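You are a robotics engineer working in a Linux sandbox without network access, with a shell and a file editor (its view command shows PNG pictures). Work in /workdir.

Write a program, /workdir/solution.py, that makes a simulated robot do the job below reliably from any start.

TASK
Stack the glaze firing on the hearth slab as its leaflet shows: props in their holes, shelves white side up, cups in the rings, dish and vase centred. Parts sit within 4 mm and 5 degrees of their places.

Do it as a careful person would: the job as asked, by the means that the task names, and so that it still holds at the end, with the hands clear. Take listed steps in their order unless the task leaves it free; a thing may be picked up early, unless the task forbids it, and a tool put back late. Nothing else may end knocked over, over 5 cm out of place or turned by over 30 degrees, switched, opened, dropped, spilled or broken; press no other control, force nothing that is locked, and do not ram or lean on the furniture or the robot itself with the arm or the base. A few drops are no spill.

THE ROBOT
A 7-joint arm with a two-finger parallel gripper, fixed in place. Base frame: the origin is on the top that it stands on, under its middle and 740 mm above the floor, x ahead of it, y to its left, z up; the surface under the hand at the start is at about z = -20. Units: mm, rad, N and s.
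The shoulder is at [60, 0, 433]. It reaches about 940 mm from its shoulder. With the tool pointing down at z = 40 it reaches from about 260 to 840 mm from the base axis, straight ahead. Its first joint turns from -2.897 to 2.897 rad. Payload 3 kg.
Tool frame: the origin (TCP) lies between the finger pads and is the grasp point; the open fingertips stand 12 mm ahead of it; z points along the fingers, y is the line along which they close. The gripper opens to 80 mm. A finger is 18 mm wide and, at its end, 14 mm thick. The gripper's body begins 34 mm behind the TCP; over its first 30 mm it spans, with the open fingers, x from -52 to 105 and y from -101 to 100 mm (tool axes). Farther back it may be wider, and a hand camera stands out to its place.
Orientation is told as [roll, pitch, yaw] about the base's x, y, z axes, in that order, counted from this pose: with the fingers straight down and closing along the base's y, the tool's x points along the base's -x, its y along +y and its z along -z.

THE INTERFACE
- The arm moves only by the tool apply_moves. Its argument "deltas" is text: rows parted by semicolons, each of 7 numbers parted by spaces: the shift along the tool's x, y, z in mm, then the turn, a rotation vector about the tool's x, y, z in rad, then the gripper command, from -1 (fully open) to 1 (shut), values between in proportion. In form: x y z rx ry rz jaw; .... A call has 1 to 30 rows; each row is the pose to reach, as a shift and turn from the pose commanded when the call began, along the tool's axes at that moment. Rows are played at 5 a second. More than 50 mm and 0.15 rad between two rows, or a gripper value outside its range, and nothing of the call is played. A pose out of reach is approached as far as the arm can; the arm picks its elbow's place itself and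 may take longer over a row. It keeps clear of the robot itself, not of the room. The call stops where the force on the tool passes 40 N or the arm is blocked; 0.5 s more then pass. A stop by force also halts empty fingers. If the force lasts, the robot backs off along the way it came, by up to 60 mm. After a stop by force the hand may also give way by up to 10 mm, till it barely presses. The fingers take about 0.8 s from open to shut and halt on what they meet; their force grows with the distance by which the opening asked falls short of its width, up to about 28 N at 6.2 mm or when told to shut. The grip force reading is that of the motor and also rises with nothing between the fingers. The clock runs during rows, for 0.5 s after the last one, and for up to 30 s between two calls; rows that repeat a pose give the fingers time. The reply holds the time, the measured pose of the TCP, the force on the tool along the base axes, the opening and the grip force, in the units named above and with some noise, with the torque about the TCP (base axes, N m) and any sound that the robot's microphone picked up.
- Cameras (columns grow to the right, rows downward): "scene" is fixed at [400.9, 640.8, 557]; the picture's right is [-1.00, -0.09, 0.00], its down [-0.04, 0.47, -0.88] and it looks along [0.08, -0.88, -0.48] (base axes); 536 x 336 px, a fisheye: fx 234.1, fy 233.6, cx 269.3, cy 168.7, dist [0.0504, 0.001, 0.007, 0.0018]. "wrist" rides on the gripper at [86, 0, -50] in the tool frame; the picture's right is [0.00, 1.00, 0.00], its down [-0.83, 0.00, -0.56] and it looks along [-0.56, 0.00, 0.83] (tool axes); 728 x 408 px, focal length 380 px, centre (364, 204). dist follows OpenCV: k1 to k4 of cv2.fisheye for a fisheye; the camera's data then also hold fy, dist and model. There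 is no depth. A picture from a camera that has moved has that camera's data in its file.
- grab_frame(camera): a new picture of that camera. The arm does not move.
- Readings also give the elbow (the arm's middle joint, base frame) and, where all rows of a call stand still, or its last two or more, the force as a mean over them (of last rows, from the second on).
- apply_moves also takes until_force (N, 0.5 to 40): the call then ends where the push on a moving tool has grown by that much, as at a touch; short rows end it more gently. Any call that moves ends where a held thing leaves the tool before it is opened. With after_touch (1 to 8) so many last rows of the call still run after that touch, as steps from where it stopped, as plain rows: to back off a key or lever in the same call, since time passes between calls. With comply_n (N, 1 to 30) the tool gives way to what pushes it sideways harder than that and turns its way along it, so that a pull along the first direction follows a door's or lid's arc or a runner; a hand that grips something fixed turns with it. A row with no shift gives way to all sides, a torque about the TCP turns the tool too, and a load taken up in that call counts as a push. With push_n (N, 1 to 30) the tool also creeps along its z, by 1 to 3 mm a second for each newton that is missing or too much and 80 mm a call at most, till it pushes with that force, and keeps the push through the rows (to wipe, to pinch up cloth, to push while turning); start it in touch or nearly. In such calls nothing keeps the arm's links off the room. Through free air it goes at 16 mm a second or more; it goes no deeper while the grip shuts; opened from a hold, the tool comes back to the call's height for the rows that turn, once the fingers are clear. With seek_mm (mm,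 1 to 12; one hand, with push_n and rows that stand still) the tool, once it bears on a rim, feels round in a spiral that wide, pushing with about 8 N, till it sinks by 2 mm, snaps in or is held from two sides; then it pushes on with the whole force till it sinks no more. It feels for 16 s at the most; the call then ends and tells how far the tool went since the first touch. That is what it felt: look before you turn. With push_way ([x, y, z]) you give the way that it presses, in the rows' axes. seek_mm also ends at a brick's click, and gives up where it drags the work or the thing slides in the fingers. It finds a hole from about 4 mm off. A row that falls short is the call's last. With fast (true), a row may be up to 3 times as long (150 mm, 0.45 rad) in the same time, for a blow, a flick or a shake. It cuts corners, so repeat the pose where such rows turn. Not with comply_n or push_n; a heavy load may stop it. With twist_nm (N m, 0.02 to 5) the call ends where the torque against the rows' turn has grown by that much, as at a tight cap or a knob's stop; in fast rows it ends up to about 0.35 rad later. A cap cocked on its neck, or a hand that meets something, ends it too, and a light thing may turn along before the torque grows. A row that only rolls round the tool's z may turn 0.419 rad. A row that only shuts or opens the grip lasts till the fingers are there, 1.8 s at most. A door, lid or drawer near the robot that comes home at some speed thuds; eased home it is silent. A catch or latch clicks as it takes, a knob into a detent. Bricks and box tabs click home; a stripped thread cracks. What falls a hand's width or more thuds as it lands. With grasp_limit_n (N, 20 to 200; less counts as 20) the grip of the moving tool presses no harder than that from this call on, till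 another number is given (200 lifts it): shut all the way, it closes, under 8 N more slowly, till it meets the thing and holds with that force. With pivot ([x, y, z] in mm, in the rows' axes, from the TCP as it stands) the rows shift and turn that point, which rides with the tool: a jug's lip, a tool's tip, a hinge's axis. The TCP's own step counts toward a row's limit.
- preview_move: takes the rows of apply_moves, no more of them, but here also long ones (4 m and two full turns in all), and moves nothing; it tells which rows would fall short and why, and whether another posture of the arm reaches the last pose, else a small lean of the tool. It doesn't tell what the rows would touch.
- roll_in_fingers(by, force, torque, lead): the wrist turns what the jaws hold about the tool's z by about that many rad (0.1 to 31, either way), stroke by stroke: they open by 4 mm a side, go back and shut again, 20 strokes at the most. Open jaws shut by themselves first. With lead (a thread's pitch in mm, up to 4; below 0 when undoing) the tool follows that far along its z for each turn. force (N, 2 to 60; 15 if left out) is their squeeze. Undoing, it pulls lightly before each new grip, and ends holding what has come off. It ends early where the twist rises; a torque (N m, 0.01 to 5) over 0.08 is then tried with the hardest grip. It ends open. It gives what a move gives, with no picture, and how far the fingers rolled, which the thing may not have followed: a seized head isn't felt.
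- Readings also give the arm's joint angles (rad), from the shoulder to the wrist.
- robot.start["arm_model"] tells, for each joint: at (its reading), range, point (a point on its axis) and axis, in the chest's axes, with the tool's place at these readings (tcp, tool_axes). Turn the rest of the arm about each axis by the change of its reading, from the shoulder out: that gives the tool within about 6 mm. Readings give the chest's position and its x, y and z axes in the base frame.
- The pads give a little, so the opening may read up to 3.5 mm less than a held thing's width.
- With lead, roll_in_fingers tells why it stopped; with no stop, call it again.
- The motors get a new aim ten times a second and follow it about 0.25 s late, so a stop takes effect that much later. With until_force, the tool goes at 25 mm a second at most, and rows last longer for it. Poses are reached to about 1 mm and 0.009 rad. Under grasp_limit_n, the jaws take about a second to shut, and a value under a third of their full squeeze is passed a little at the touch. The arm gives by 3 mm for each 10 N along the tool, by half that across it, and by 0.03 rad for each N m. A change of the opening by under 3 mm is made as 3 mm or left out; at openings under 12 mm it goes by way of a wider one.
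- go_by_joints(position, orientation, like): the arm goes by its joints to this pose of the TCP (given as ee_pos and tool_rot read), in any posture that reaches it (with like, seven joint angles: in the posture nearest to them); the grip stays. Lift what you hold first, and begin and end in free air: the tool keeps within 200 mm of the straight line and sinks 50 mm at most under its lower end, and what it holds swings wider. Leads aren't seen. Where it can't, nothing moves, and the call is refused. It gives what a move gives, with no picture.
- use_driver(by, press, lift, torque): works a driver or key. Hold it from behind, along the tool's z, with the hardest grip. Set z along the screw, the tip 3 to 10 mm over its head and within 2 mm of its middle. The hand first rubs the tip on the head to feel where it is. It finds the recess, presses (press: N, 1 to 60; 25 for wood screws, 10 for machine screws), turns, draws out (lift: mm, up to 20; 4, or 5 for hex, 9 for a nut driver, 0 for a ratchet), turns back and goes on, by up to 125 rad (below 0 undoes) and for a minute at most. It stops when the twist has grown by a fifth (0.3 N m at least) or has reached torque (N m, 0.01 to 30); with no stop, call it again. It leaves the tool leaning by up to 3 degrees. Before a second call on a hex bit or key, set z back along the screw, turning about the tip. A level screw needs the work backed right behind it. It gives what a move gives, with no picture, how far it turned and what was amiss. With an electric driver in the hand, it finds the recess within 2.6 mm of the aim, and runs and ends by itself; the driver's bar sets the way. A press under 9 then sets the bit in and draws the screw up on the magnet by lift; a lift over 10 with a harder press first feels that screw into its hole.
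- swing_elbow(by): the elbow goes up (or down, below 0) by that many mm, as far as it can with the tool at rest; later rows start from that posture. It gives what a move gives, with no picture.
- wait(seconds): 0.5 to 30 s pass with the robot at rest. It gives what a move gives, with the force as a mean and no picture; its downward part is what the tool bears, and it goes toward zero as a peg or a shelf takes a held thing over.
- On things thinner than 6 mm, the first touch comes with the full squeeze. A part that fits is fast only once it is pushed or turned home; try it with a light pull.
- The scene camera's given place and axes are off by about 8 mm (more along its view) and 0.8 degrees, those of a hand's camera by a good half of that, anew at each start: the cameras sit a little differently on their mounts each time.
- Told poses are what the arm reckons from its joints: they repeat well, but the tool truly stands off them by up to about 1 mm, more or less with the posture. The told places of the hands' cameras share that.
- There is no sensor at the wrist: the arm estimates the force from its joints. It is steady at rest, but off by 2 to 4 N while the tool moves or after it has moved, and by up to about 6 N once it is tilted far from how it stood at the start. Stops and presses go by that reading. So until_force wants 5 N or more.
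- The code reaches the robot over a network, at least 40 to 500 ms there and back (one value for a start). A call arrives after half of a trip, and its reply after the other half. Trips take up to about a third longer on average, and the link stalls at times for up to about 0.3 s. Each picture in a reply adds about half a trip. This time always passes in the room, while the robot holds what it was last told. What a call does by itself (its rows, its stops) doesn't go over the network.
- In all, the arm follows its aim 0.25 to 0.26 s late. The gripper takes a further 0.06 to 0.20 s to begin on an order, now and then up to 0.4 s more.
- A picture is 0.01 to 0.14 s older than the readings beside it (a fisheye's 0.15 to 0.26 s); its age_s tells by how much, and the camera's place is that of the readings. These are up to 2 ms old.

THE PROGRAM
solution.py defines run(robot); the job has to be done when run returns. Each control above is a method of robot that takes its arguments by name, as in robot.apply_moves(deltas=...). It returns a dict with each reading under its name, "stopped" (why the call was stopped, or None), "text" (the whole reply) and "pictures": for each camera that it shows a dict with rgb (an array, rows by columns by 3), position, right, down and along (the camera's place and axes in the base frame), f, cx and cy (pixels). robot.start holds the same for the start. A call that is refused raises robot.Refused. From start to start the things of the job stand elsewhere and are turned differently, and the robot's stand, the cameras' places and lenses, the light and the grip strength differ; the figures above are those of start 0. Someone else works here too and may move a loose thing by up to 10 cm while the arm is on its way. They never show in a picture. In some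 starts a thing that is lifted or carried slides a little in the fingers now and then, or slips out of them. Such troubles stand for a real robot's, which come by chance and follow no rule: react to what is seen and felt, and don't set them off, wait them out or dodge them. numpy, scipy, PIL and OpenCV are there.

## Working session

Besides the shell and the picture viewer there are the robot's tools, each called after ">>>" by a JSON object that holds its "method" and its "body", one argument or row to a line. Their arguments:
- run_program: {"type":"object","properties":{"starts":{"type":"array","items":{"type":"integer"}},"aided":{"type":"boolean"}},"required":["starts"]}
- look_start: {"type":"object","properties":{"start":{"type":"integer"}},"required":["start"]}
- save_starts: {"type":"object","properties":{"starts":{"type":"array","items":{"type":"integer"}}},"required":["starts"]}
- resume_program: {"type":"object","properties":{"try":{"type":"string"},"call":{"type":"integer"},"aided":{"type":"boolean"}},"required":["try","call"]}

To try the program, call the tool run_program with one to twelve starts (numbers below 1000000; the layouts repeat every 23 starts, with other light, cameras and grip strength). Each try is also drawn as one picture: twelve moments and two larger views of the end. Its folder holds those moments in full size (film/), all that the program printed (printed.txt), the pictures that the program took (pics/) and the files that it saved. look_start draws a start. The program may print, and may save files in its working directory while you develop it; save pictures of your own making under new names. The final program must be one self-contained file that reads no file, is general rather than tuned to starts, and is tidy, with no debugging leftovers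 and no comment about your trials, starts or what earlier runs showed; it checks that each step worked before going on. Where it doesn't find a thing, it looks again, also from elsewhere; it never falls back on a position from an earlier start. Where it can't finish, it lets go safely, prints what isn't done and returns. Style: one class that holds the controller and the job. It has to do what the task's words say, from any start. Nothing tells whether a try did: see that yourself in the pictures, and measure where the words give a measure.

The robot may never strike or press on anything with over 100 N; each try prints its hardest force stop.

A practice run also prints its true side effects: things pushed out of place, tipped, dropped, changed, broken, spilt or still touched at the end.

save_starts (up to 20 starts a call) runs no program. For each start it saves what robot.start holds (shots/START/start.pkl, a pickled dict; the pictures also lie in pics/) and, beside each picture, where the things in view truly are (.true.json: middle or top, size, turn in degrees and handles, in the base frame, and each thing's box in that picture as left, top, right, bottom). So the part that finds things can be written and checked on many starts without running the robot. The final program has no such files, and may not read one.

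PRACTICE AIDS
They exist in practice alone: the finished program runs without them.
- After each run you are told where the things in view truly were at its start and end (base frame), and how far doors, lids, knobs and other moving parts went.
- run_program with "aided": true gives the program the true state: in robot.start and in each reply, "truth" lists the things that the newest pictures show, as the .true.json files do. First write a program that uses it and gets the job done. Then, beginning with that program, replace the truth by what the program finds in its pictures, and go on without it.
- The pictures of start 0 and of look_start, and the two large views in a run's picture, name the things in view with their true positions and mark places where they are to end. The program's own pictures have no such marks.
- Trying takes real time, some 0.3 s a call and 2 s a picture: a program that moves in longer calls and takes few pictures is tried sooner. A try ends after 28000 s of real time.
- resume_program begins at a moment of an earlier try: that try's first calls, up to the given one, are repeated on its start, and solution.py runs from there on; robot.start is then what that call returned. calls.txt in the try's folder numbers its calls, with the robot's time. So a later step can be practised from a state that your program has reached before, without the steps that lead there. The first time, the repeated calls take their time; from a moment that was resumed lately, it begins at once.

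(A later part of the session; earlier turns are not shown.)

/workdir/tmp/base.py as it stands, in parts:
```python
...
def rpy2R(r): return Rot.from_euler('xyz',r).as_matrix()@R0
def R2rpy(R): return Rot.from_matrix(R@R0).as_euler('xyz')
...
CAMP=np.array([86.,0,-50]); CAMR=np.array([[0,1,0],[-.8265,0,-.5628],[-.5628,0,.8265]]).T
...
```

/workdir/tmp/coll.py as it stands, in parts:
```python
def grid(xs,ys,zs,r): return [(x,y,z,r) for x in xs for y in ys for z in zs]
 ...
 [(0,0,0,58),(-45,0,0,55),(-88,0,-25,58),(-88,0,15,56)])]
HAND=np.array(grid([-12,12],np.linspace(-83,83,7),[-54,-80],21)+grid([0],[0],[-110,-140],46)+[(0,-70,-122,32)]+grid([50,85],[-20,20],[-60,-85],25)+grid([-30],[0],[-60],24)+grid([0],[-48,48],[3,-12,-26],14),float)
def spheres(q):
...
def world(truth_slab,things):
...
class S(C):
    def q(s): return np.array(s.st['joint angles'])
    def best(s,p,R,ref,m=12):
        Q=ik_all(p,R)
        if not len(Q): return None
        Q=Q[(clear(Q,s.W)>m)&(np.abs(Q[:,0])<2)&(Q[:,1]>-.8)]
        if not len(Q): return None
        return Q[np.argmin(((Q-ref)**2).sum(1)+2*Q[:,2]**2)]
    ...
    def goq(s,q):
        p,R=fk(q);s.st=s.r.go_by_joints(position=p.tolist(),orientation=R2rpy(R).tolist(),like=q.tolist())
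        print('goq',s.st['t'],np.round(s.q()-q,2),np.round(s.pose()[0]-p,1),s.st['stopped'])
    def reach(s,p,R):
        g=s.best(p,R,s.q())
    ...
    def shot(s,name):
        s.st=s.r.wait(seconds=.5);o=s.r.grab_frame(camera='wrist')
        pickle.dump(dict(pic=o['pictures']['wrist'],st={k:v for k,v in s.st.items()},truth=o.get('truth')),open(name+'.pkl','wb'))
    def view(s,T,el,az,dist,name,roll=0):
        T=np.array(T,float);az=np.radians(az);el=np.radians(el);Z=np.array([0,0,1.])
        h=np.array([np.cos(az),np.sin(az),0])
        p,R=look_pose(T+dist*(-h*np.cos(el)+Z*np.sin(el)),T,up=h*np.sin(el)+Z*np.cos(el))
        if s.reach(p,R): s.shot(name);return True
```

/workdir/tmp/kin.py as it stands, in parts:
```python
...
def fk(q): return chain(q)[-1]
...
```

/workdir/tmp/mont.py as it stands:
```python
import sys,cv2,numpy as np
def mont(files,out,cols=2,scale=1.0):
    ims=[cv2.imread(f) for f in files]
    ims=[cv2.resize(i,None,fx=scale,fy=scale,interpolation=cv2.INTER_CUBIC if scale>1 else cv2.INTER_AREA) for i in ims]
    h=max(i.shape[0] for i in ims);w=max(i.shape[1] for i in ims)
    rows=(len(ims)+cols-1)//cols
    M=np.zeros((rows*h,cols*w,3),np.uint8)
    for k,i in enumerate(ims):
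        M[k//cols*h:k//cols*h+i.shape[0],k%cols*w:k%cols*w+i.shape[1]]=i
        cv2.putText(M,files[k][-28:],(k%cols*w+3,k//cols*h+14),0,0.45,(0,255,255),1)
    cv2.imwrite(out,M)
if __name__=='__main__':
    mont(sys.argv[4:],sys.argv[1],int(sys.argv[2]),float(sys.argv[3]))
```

>>> {"method": "run_program", "body": {
  "starts": [1],
  "aided": true
}}

```text
start 1: the program crashed; ended at 40 s after 28 calls; force stops 0; side effects: none; picture: runs/006_start1/film.png
truly, at the start (base frame, mm): tall kiln prop middle [585.0, 456.0, 31.0], turned 10.0 degrees; tall kiln prop middle [524.0, 500.0, 31.0], turned -94.0 degrees; tall kiln prop middle [270.0, 693.0, -7.0], turned 45.0 degrees; glazed sake cup middle [846.0, 74.0, 12.0], turned -66.0 degrees; glazed sake cup middle [764.0, 106.0, 12.0], turned -155.0 degrees; glazed sake cup middle [810.0, -26.0, 0.0], turned 45.0 degrees; kiln shelf middle [302.0, 493.0, 71.0], turned 141.0 degrees; short kiln prop middle [626.0, 413.0, 19.0], turned 148.0 degrees; short kiln prop middle [340.0, 728.0, -5.0], turned 44.0 degrees; short kiln prop middle [454.0, 698.0, -7.0], turned 135.0 degrees; glazed salt dish middle [817.0, 204.0, 7.0], turned -108.0 degrees; kiln shelf middle [242.0, 433.0, 71.0], turned 141.0 degrees; glazed posy vase middle [615.0, 81.0, 33.0], turned 95.0 degrees; leaflet middle [494.0, -30.0, 113.0], turned 136.0 degrees; badge bowl middle [672.0, -403.0, 131.0], turned 45.0 degrees
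truly, at the end (base frame, mm): tall kiln prop middle [585.0, 456.0, 31.0], turned 10.0 degrees; tall kiln prop middle [524.0, 500.0, 31.0], turned -94.0 degrees; tall kiln prop middle [270.0, 693.0, -7.0], turned 45.0 degrees; kiln shelf middle [302.0, 493.0, 71.0], turned 141.0 degrees; short kiln prop middle [626.0, 413.0, 19.0], turned 148.0 degrees; short kiln prop middle [340.0, 728.0, -5.0], turned 44.0 degrees; short kiln prop middle [454.0, 698.0, -7.0], turned 135.0 degrees; glazed salt dish middle [817.0, 204.0, 7.0], turned -108.0 degrees; kiln shelf middle [242.0, 433.0, 71.0], turned 141.0 degrees; leaflet middle [181.0, 280.0, 113.0], turned 135.0 degrees; cream twine cone middle [-69.0, 515.0, 48.0], turned 135.0 degrees; shipping label middle [81.0, 672.0, 55.0], turned 135.0 degrees; label feeder middle [54.0, 645.0, 18.0], turned 135.0 degrees
26.475857065199463
goq 2.1 [-0.02  0.    0.02 -0.    0.    0.   -0.  ] [ 0.3 -0.   0. ] None
goq 4.3 [ 0.    0.   -0.01  0.    0.   -0.   -0.  ] [-0.2  0.3  0.4] None
goq 6.5 [-0.02 -0.03  0.03 -0.    0.04  0.01 -0.02] [ 0.1  0.4 -0.4] None
goq 10.6 [ 0.01  0.01 -0.01 -0.   -0.02 -0.    0.01] [-0.3  0.2 -0.5] None
goq 12.8 [ 0.    0.   -0.   -0.   -0.01  0.01  0.01] [-0.4  0.3  0.2] None
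goq 14.9 [-0.01 -0.    0.01 -0.    0.01  0.   -0.01] [ 0.2 -0.4  0.1] None
goq 17.0 [-0.01 -0.    0.01 -0.    0.01  0.   -0.01] [0.4 0.4 0.4] None
goq 19.2 [-0.02  0.    0.02 -0.    0.    0.   -0.01] [0.4 0.3 0.2] None
goq 23.1 [-0.01 -0.    0.01 -0.   -0.   -0.    0.  ] [-0.1  0.1 -0.1] None
goq 25.2 [-0.02 -0.    0.02  0.    0.   -0.   -0.  ] [ 0.1 -0.   0. ] None
goq 27.2 [-0.03 -0.    0.03  0.    0.   -0.   -0.  ] [ 0.1 -0.1 -0.1] None
goq 29.2 [-0.05 -0.    0.05 -0.    0.   -0.   -0.  ] [-0.1  0.1  0.1] None
goq 33.2 [-0.13 -0.    0.13  0.    0.02 -0.   -0.02] [-0.5  0.3 -0.5] None
goq 35.1 [-0.14  0.    0.14 -0.    0.02  0.   -0.02] [0.1 0.2 0.3] None
goq 39.3 [ 0.03 -0.   -0.03  0.    0.01  0.   -0.  ] [-0.3  0.4  0. ] None
Traceback (most recent call last):
  File "solution.py", line 149, in run
    if c.reach(p,R): c.shot('cam')
       ~~~~~~~^^^^^
  File "solution.py", line 128, in reach
    for k in range(n): s.goq(x+(y-x)*(k+1)/n)
                       ~~~~~^^^^^^^^^^^^^^^^^
  File "solution.py", line 116, in goq
    p,R=fk(q);s.st=s.r.go_by_joints(position=p.tolist(),orientation=R2rpy(R).tolist(),like=q.tolist())
                   ~~~~~~~~~~~~~~~~^^^^^^^^^^^^^^^^^^^^^^^^^^^^^^^^^^^^^^^^^^^^^^^^^^^^^^^^^^^^^^^^^^^
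Refused: it found no way there; nothing moved
```

```bash
cd /workdir; python3 tmp/mont.py tmp/m1.png 2 1.8 $(ls runs/006_start1/pics/*_scene.png | sed -n '2,5p'); cat runs/006_start1/calls.txt | tail -12; python3 - <<'E'
import pickle,glob,sys
sys.path.insert(0,'tmp')
from base import *
for f in sorted(glob.glob('runs/006_start1/*.pkl')):
    d=pickle.load(open(f,'rb'));w=d['pic'];p=np.array(d['st']['ee_pos']);R=rpy2R(d['st']['tool_rot'])
    Rc=np.array([w['right'],w['down'],w['along']]).T
    print(f,np.round(R.T@(w['position']-p),1),np.round(np.array(w['position'])-p-R@CAMP,1),np.round(Rot.from_matrix((R@CAMR).T@Rc).as_rotvec(),4),d['st']['joint angles'])
E
```

```text
16 25.2 s go_by_joints
17 27.2 s go_by_joints
18 29.2 s go_by_joints
19 29.4 s grab_frame
20 30.8 s wait
21 31.1 s grab_frame
22 33.2 s go_by_joints
23 35.1 s go_by_joints
24 35.4 s grab_frame
25 36.8 s wait
26 37.0 s grab_frame
27 39.3 s go_by_joints
runs/006_start1/h-90.pkl [ 84.5  -0.6 -49.9] [-1.6 -0.2 -0.1] [ 0.0003  0.0007 -0.0002] [0.897, -0.12, 0.456, 2.478, 0.077, 0.775, -2.353]
runs/006_start1/h0.pkl [ 86.6  -1.7 -50.2] [-1.8 -0.3  0.2] [ 0.0005  0.0018 -0.0013] [0.054, -0.386, 1.295, 2.459, 0.501, 0.853, 2.049]
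runs/006_start1/h180.pkl [ 85.9   1.7 -50. ] [-1.5 -0.7 -0. ] [ 0.0016  0.0004 -0.0007] [1.304, -0.11, 0.049, 2.48, 0.009, 0.77, -0.73]
runs/006_start1/h90.pkl [ 87.9   0.6 -50. ] [-2.  -0.4 -0. ] [ 0.0004  0.0006 -0.0006] [1.117, -0.112, 0.237, 2.48, 0.031, 0.773, 0.82]
```

View /workdir/tmp/m1.png

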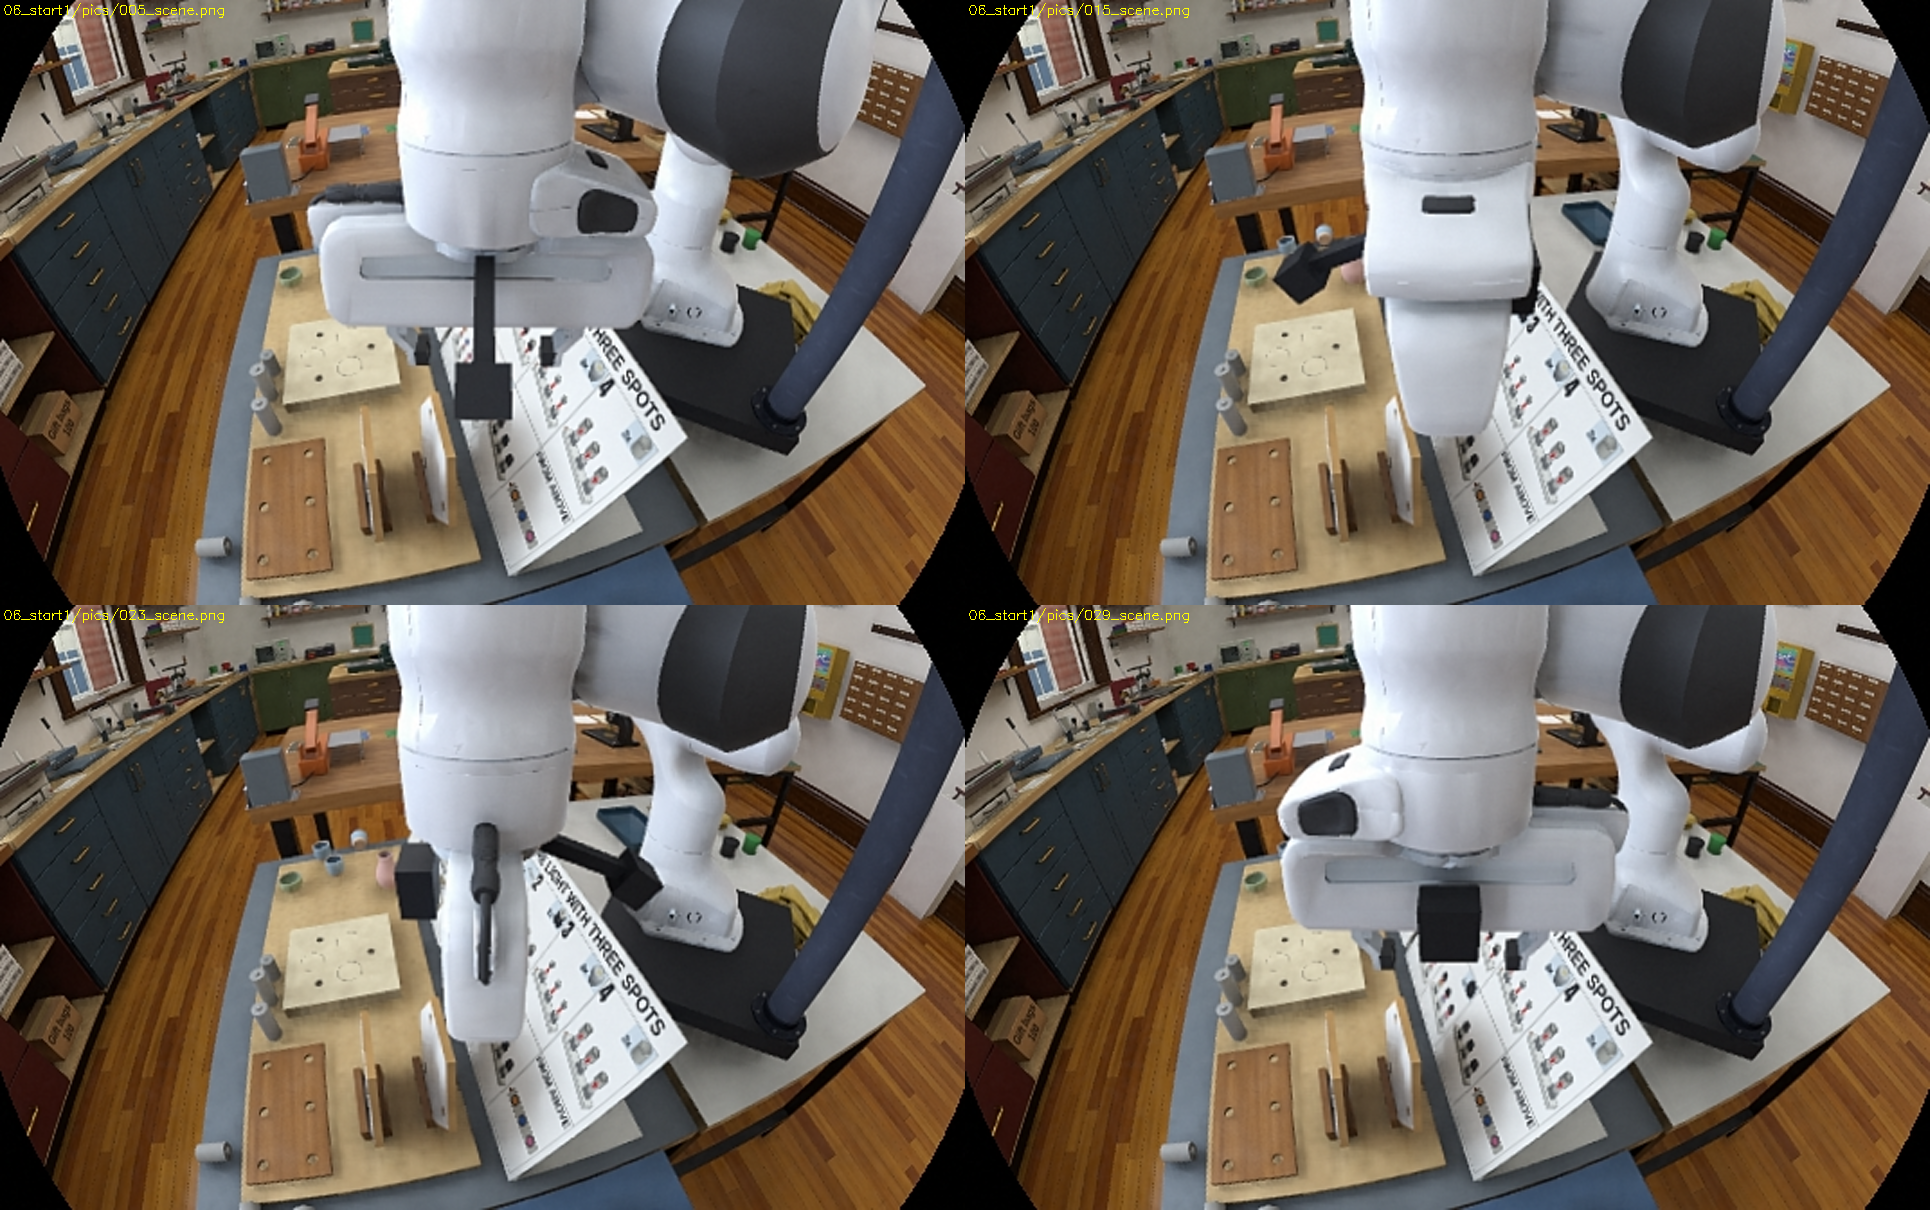

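```bash
cd /workdir; cat > tmp/t3.py <<'E'
import sys;sys.path.insert(0,'tmp')
from base import *;from kin import *
import itertools
def projf(P,c):
    X=(P-c['position'])@np.array([c['right'],c['down'],c['along']]).T
    r=np.hypot(X[:,0],X[:,1]);t=np.arctan2(r,X[:,2]);k=c['dist'];td=t*(1+k[0]*t**2+k[1]*t**4+k[2]*t**6+k[3]*t**8)
    return np.c_[c['f']*td*X[:,0]/r+c['cx'],c['fy']*td*X[:,1]/r+c['cy']]
out=[]
for f,h in(('005','h0'),('015','h-90'),('023','h90'),('029','h180')):
    im=cv2.imread(f'runs/006_start1/pics/{f}_scene.png');c=json.load(open(f'runs/006_start1/pics/{f}_scene.json'))
    d=pickle.load(open(f'runs/006_start1/{h}.pkl','rb'));p=np.array(d['st']['ee_pos']);R=rpy2R(d['st']['tool_rot'])
    S=4;im=cv2.resize(im,None,fx=S,fy=S,interpolation=cv2.INTER_CUBIC)
    def bx(lo,hi,col,Rl=np.eye(3),o=np.zeros(3)):
        C=np.array(list(itertools.product(*zip(lo,hi))),float)@Rl.T+o
        u=(projf(C@R.T+p,c)*S).astype(int)
        for i in range(8):
            for k in(1,2,4):
                if i&k==0: cv2.line(im,tuple(u[i]),tuple(u[i|k]),col,1)
    bx([-20,-102,-60],[20,102,-34],(0,0,255));bx([-29,-102,-92],[29,102,-60],(0,160,255))
    bx([-52,-18,-92],[-30,18,-52],(0,255,0));bx([-13,-13,-22],[13,13,0],(255,0,255),CAMR,CAMP)
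    bx([-9,40,-8],[9,54,12],(255,255,0));bx([-9,-54,-8],[9,-40,12],(255,255,0))
    out.append(im[50*S:270*S,150*S:390*S])
cv2.imwrite('tmp/m1.png',np.vstack([np.hstack(out[:2]),np.hstack(out[2:])]))
E
python3 tmp/t3.py
```

```text
(no output)
```

View /workdir/tmp/m1.png

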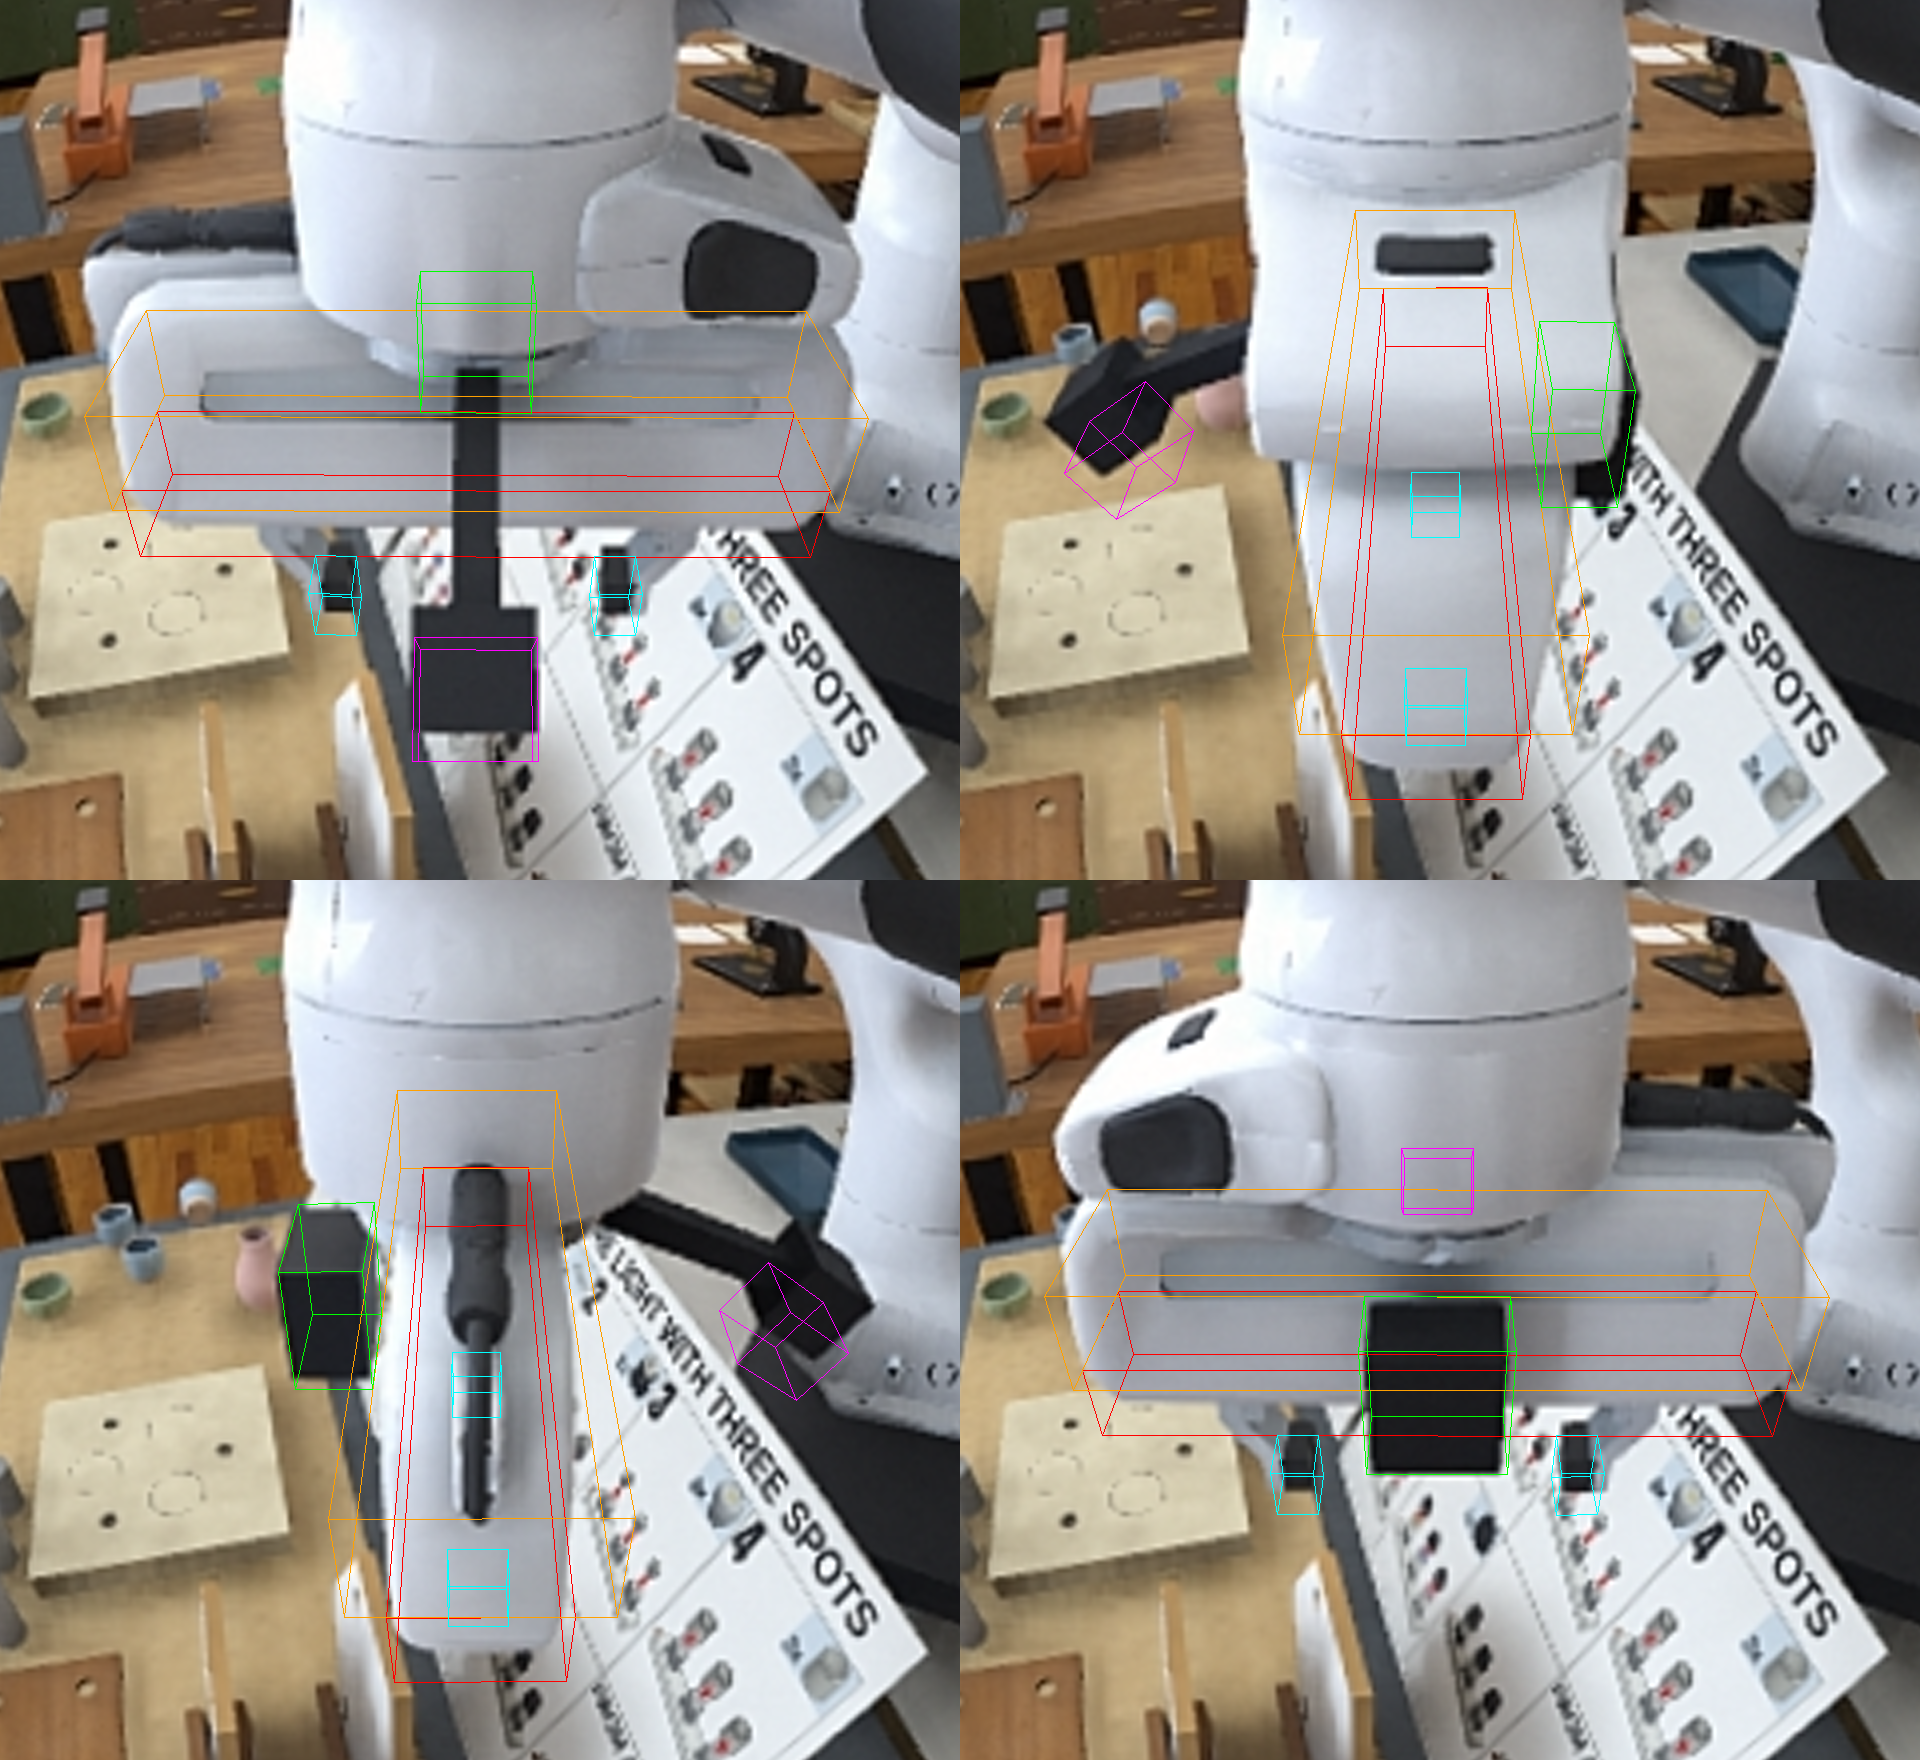

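```bash
cd /workdir; python3 - <<'E'
s=open('tmp/coll.py').read()
s=s.replace("""        p,R=fk(q);s.st=s.r.go_by_joints(position=p.tolist(),orientation=R2rpy(R).tolist(),like=q.tolist())
""","""        p,R=fk(q)
        try: s.st=s.r.go_by_joints(position=p.tolist(),orientation=R2rpy(R).tolist(),like=q.tolist())
        except s.r.Refused as e: print('REFUSED',np.round(s.q(),2),np.round(q,2),np.round(p),e);return False
""").replace("s.st['stopped'])\n","s.st['stopped']);return True\n").replace("for k in range(n): s.goq(x+(y-x)*(k+1)/n)","for k in range(n):\n                        if not s.goq(x+(y-x)*(k+1)/n): return False")
s=s.replace("grid([50,85],[-20,20],[-60,-85],25)+grid([-30],[0],[-60],24)","[(94,0,-62,24),(70,0,-78,12),(50,0,-88,12)]+grid([-36],[0],[-58,-75],22)")
open('tmp/coll.py','w').write(s)
E
cat tmp/base.py tmp/kin.py tmp/coll.py > solution.py; cat >> solution.py <<'E'
def run(robot):
    c=S(robot)
    c.W=world(np.array([534,322.]),robot.start['truth'])
    sc=robot.start['pictures']['scene'];cp=np.array(sc['position']);al=np.array(sc['along'])
    c.view([454,698,-7],120,45+180,140,'b0')
    c.view([454,698,-7],95,45+180,170,'b1')
    c.view([454,698,-7],60,45,150,'b1b')
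    c.view([270,693,-7],115,45+180,140,'b2')
    c.view([270,693,-7],60,45,140,'b2b')
    c.view([340,728,-7],115,45+180,140,'b3')
    c.view([585,456,30],45,45,220,'b4')
    c.view([810,-26,0],115,180,150,'b5')
    c.view([817,204,7],50,20,170,'b6')
    c.view([764,106,12],45,10,170,'b7')
    c.view([615,81,33],40,135,200,'b8')
    c.view([302,493,80],40,225,280,'b9')
    c.view(cp,15,135,400,'cam')
E
```

```text
(no output)
```

>>> {"method": "run_program", "body": {
  "starts": [1],
  "aided": true
}}

```text
start 1: the program ran to its end; ended at 14 s after 8 calls; force stops 0; side effects: none; picture: runs/007_start1/film.png
truly, at the start (base frame, mm): tall kiln prop middle [585.0, 456.0, 31.0], turned 10.0 degrees; tall kiln prop middle [524.0, 500.0, 31.0], turned -94.0 degrees; tall kiln prop middle [270.0, 693.0, -7.0], turned 45.0 degrees; glazed sake cup middle [846.0, 74.0, 12.0], turned -66.0 degrees; glazed sake cup middle [764.0, 106.0, 12.0], turned -155.0 degrees; glazed sake cup middle [810.0, -26.0, 0.0], turned 45.0 degrees; kiln shelf middle [302.0, 493.0, 71.0], turned 141.0 degrees; short kiln prop middle [626.0, 413.0, 19.0], turned 148.0 degrees; short kiln prop middle [340.0, 728.0, -5.0], turned 44.0 degrees; short kiln prop middle [454.0, 698.0, -7.0], turned 135.0 degrees; glazed salt dish middle [817.0, 204.0, 7.0], turned -108.0 degrees; kiln shelf middle [242.0, 433.0, 71.0], turned 141.0 degrees; glazed posy vase middle [615.0, 81.0, 33.0], turned 95.0 degrees; leaflet middle [494.0, -30.0, 113.0], turned 136.0 degrees; badge bowl middle [672.0, -403.0, 131.0], turned 45.0 degrees
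truly, at the end (base frame, mm): tall kiln prop middle [585.0, 456.0, 31.0], turned 10.0 degrees; tall kiln prop middle [524.0, 500.0, 31.0], turned -94.0 degrees; tall kiln prop middle [270.0, 693.0, -7.0], turned 45.0 degrees; glazed sake cup middle [846.0, 74.0, 12.0], turned -66.0 degrees; glazed sake cup middle [764.0, 106.0, 12.0], turned -155.0 degrees; glazed sake cup middle [810.0, -26.0, 0.0], turned 45.0 degrees; kiln shelf middle [302.0, 493.0, 71.0], turned 141.0 degrees; short kiln prop middle [626.0, 413.0, 19.0], turned 148.0 degrees; short kiln prop middle [340.0, 728.0, -5.0], turned 44.0 degrees; short kiln prop middle [454.0, 698.0, -7.0], turned 135.0 degrees; glazed salt dish middle [817.0, 204.0, 7.0], turned -108.0 degrees; kiln shelf middle [242.0, 433.0, 71.0], turned 141.0 degrees; glazed posy vase middle [615.0, 81.0, 33.0], turned 95.0 degrees
no ik [462.5245114  706.5245114   58.00390627]
no ik [479.30250141 723.30250141  76.70452153]
no ik [406.39560998 650.39560998  23.72185555]
goq 3.0 [-0.02 -0.01  0.03  0.   -0.02  0.    0.01] [ 0.1 -0.4  0.2] None
goq 5.3 [-0.01 -0.01  0.02  0.01 -0.03 -0.    0.02] [-0.5 -0.4  0.5] None
no ik [225.93114389 648.93114389  15.06160151]
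no ik [352.49816088 740.49816088  56.7058425 ]
no ik [498.39520045 369.39520045  91.74809231]
no ik [823.44888601 -26.          72.76892037]
no ik [737.6048666  175.1025347   40.88553338]
no ik [678.20124112  90.8713639   38.39275326]
no ik [694.2471749    1.7528251   70.98273663]
no ik [424.58119253 615.58119253 169.40574541]
goq 9.8 [-0.04 -0.01  0.05  0.   -0.02 -0.02  0.01] [-0.8  0.  -0.4] None
goq 12.0 [-0.06  0.01  0.06 -0.    0.01  0.01  0.  ] [ 0.6 -0.1 -0. ] None
```

```bash
cd /workdir; cat >> tmp/coll.py <<'E'
    def view2(s,T,el,az,dist,name,N=1500):
        T=np.array(T,float);az=np.radians(az);el=np.radians(el);rng=np.random.default_rng(1)
        a0=np.array([np.cos(az)*np.cos(el),np.sin(az)*np.cos(el),-np.sin(el)]);C=[]
        for i in range(N):
            a=a0+rng.normal(0,.25,3);a/=np.linalg.norm(a);d=dist*np.exp(rng.normal(0,.2))
            up=rng.normal(size=3);r=np.cross(a,up);r/=np.linalg.norm(r)
            off=np.array([rng.uniform(-.2,.3),rng.uniform(-.4,.4),0])
            Rc=np.c_[r,np.cross(a,r),a]@Rot.from_rotvec(-off).as_matrix()
            R=Rot.from_matrix(Rc@CAMR.T).as_matrix();p=T-a*d-R@CAMP
            C.append((np.linalg.norm(a-a0)*3+np.log(d/dist)*1.5+np.linalg.norm(off)*.5+(1+R[2,2])*.5,p,R))
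        C.sort(key=lambda c:c[0])
        for k,p,R in C:
            if s.best(p,R,s.q()) is not None and s.reach(p,R): s.shot(name);return True
        print('no view',name)
E
cat tmp/base.py tmp/kin.py tmp/coll.py > solution.py; cat >> solution.py <<'E'
def run(robot):
    c=S(robot)
    c.W=world(np.array([534,322.]),robot.start['truth'])
    c.view2([454,698,-7],90,45,120,'b0')
    c.view2([454,698,-7],50,45,130,'b1')
    c.view2([270,693,-7],85,45,120,'b2')
    c.view2([270,693,-7],50,135,130,'b2b')
    c.view2([340,728,-7],85,45,120,'b3')
    c.view2([585,456,30],30,45,160,'b4')
    c.view2([810,-26,0],85,0,130,'b5')
    c.view2([817,204,7],35,20,150,'b6')
    c.view2([764,106,12],30,10,150,'b7')
    c.view2([615,81,33],25,0,170,'b8')
    c.view2([302,493,80],35,225,250,'b9')
    c.view2([302,493,20],35,135,250,'b10')
    c.view2([534,322,17],90,135,150,'b11')
E
```

```text
(no output)
```

>>> {"method": "run_program", "body": {
  "starts": [1],
  "aided": true
}}

```text
start 1: the program ran to its end; ended at 90 s after 60 calls; force stops 0; side effects: none; picture: runs/008_start1/film.png
truly, at the start (base frame, mm): tall kiln prop middle [585.0, 456.0, 31.0], turned 10.0 degrees; tall kiln prop middle [524.0, 500.0, 31.0], turned -94.0 degrees; tall kiln prop middle [270.0, 693.0, -7.0], turned 45.0 degrees; glazed sake cup middle [846.0, 74.0, 12.0], turned -66.0 degrees; glazed sake cup middle [764.0, 106.0, 12.0], turned -155.0 degrees; glazed sake cup middle [810.0, -26.0, 0.0], turned 45.0 degrees; kiln shelf middle [302.0, 493.0, 71.0], turned 141.0 degrees; short kiln prop middle [626.0, 413.0, 19.0], turned 148.0 degrees; short kiln prop middle [340.0, 728.0, -5.0], turned 44.0 degrees; short kiln prop middle [454.0, 698.0, -7.0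], turned 135.0 degrees; glazed salt dish middle [817.0, 204.0, 7.0], turned -108.0 degrees; kiln shelf middle [242.0, 433.0, 71.0], turned 141.0 degrees; glazed posy vase middle [615.0, 81.0, 33.0], turned 95.0 degrees; leaflet middle [494.0, -30.0, 113.0], turned 136.0 degrees; badge bowl middle [672.0, -403.0, 131.0], turned 45.0 degrees
truly, at the end (base frame, mm): tall kiln prop middle [585.0, 456.0, 31.0], turned 10.0 degrees; tall kiln prop middle [524.0, 500.0, 31.0], turned -94.0 degrees; tall kiln prop middle [270.0, 693.0, -7.0], turned 45.0 degrees; glazed sake cup middle [846.0, 74.0, 12.0], turned -66.0 degrees; glazed sake cup middle [764.0, 106.0, 12.0], turned -155.0 degrees; glazed sake cup middle [810.0, -26.0, 0.0], turned 45.0 degrees; kiln shelf middle [302.0, 493.0, 71.0], turned 141.0 degrees; short kiln prop middle [626.0, 413.0, 19.0], turned 148.0 degrees; short kiln prop middle [340.0, 728.0, -5.0], turned 44.0 degrees; short kiln prop middle [454.0, 698.0, -7.0], turned 135.0 degrees; kiln shelf middle [242.0, 433.0, 71.0], turned 141.0 degrees; glazed posy vase middle [615.0, 81.0, 33.0], turned 95.0 degrees; hearth slab middle [534.0, 322.0, 5.0], turned 135.0 degrees; kiln board middle [537.0, 325.0, 1.0], turned 135.0 degrees; leaflet middle [494.0, -30.0, 113.0], turned 136.0 degrees; leaflet middle [181.0, 280.0, 113.0], turned 135.0 degrees
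0.01 -0.01  0.01  0.   -0.01 -0.01  0.01] [-0.3 -1.1 -0. ] None
goq 5.4 [-0.01 -0.    0.01  0.   -0.01 -0.   -0.  ] [-0.1 -0.8  0.4] None
goq 9.7 [ 0.01  0.   -0.02 -0.    0.03  0.01 -0.02] [-0.1 -0.2 -0.3] None
goq 11.4 [-0.    0.    0.    0.01 -0.   -0.01 -0.  ] [ 0.3 -0.3 -0. ] None
goq 15.0 [-0.01  0.    0.02 -0.   -0.02  0.    0.01] [0.2 0.3 0.7] None
goq 16.4 [ 0.   -0.01 -0.01  0.01  0.   -0.01  0.  ] [-0.8  0.2  0.2] None
goq 20.5 [-0.01  0.    0.04 -0.   -0.04  0.    0.01] [-0.  -0.2  0.5] None
goq 22.7 [-0.02 -0.    0.05  0.   -0.05 -0.    0.01] [-0.1 -0.3 -0.1] None
goq 26.6 [-0.    0.    0.01 -0.   -0.01  0.    0.  ] [ 0.3 -0.1  0.2] None
goq 28.4 [-0.01  0.    0.02 -0.01 -0.02  0.    0.01] [ 0.   0.3 -0. ] None
goq 30.2 [-0.01 -0.    0.02  0.   -0.03 -0.    0.01] [0.1 0.4 0.4] None
goq 31.9 [-0.01 -0.    0.02  0.01 -0.03 -0.01  0.01] [ 0.2 -0.3  0.1] None
goq 35.5 [-0. -0.  0.  0. -0. -0. -0.] [0.1 0.1 0.3] None
goq 37.3 [ 0.01 -0.   -0.01  0.    0.03 -0.01 -0.02] [ 0.2 -0.1  0.4] None
goq 41.6 [-0.02  0.    0.02 -0.   -0.02  0.01  0.01] [-0.  -0.   0.5] None
goq 43.8 [-0.02 -0.    0.02  0.   -0.02  0.    0.01] [ 0.1 -0.4  0.5] None
goq 47.2 [-0.01 -0.    0.01  0.   -0.01 -0.    0.01] [-0.5 -0.1  0.6] None
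goq 48.8 [-0.01  0.    0.01  0.   -0.02 -0.    0.01] [ 0.2 -0.3  0.3] None
goq 52.8 [ 0.01 -0.   -0.01  0.    0.04 -0.   -0.03] [-0.   0.5  0.6] None
goq 54.3 [ 0.   -0.   -0.    0.    0.02 -0.01 -0.02] [-0.3 -0.1 -0.2] None
goq 58.2 [-0.01 -0.   -0.01  0.01 -0.1  -0.    0.09] [-0.1 -0.1  0.2] None
goq 59.6 [ 0.    0.   -0.    0.   -0.01 -0.    0.01] [-0.7  0.  -0.4] None
goq 63.8 [-0.02 -0.    0.01  0.   -0.04 -0.    0.03] [ 0.2 -0.6  0.1] None
goq 65.5 [-0.02  0.    0.02 -0.   -0.03  0.    0.02] [ 0.2 -0.7 -0.4] None
goq 67.9 [ 0.01  0.   -0.02 -0.    0.02 -0.   -0.01] [ 0.7  0.3 -0.1] None
goq 69.6 [ 0.   -0.   -0.01  0.01  0.   -0.01 -0.  ] [ 0.1 -0.7 -0.5] None
goq 74.5 [-0.01  0.    0.01 -0.   -0.01  0.    0.  ] [-0.3  0.4 -0.4] None
goq 76.3 [-0.   -0.    0.    0.    0.01 -0.   -0.  ] [-0.4  0.7 -0.2] None
goq 78.0 [-0. -0. -0.  0. -0.  0.  0.] [-0.4 -0.4  0.1] None
goq 79.8 [-0.    0.01 -0.   -0.   -0.03  0.    0.02] [-0.1 -0.   0.4] None
goq 83.4 [ 0.01 -0.   -0.    0.    0.01 -0.   -0.01] [-0.3  0.2 -0.6] None
goq 85.2 [ 0.01 -0.01 -0.01  0.    0.01  0.   -0.01] [-0.3  0.   0.1] None
goq 86.9 [ 0.03 -0.01 -0.03  0.    0.03 -0.01 -0.01] [ 0.1  0.7 -0.2] None
goq 88.7 [ 0.01 -0.   -0.01  0.    0.01 -0.01  0.  ] [-0.4  0.3 -0.2] None
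```

```bash
cd /workdir; ls runs/008_start1/*.pkl | tr '\n' ' '; python3 tmp/mont.py tmp/m1.png 3 0.9 $(ls runs/008_start1/pics/*_wrist.png | sed -n '2,14p')
```

```text
runs/008_start1/b0.pkl runs/008_start1/b1.pkl runs/008_start1/b10.pkl runs/008_start1/b11.pkl runs/008_start1/b2.pkl runs/008_start1/b2b.pkl runs/008_start1/b3.pkl runs/008_start1/b4.pkl runs/008_start1/b5.pkl runs/008_start1/b6.pkl runs/008_start1/b7.pkl runs/008_start1/b8.pkl runs/008_start1/b9.pkl 
```

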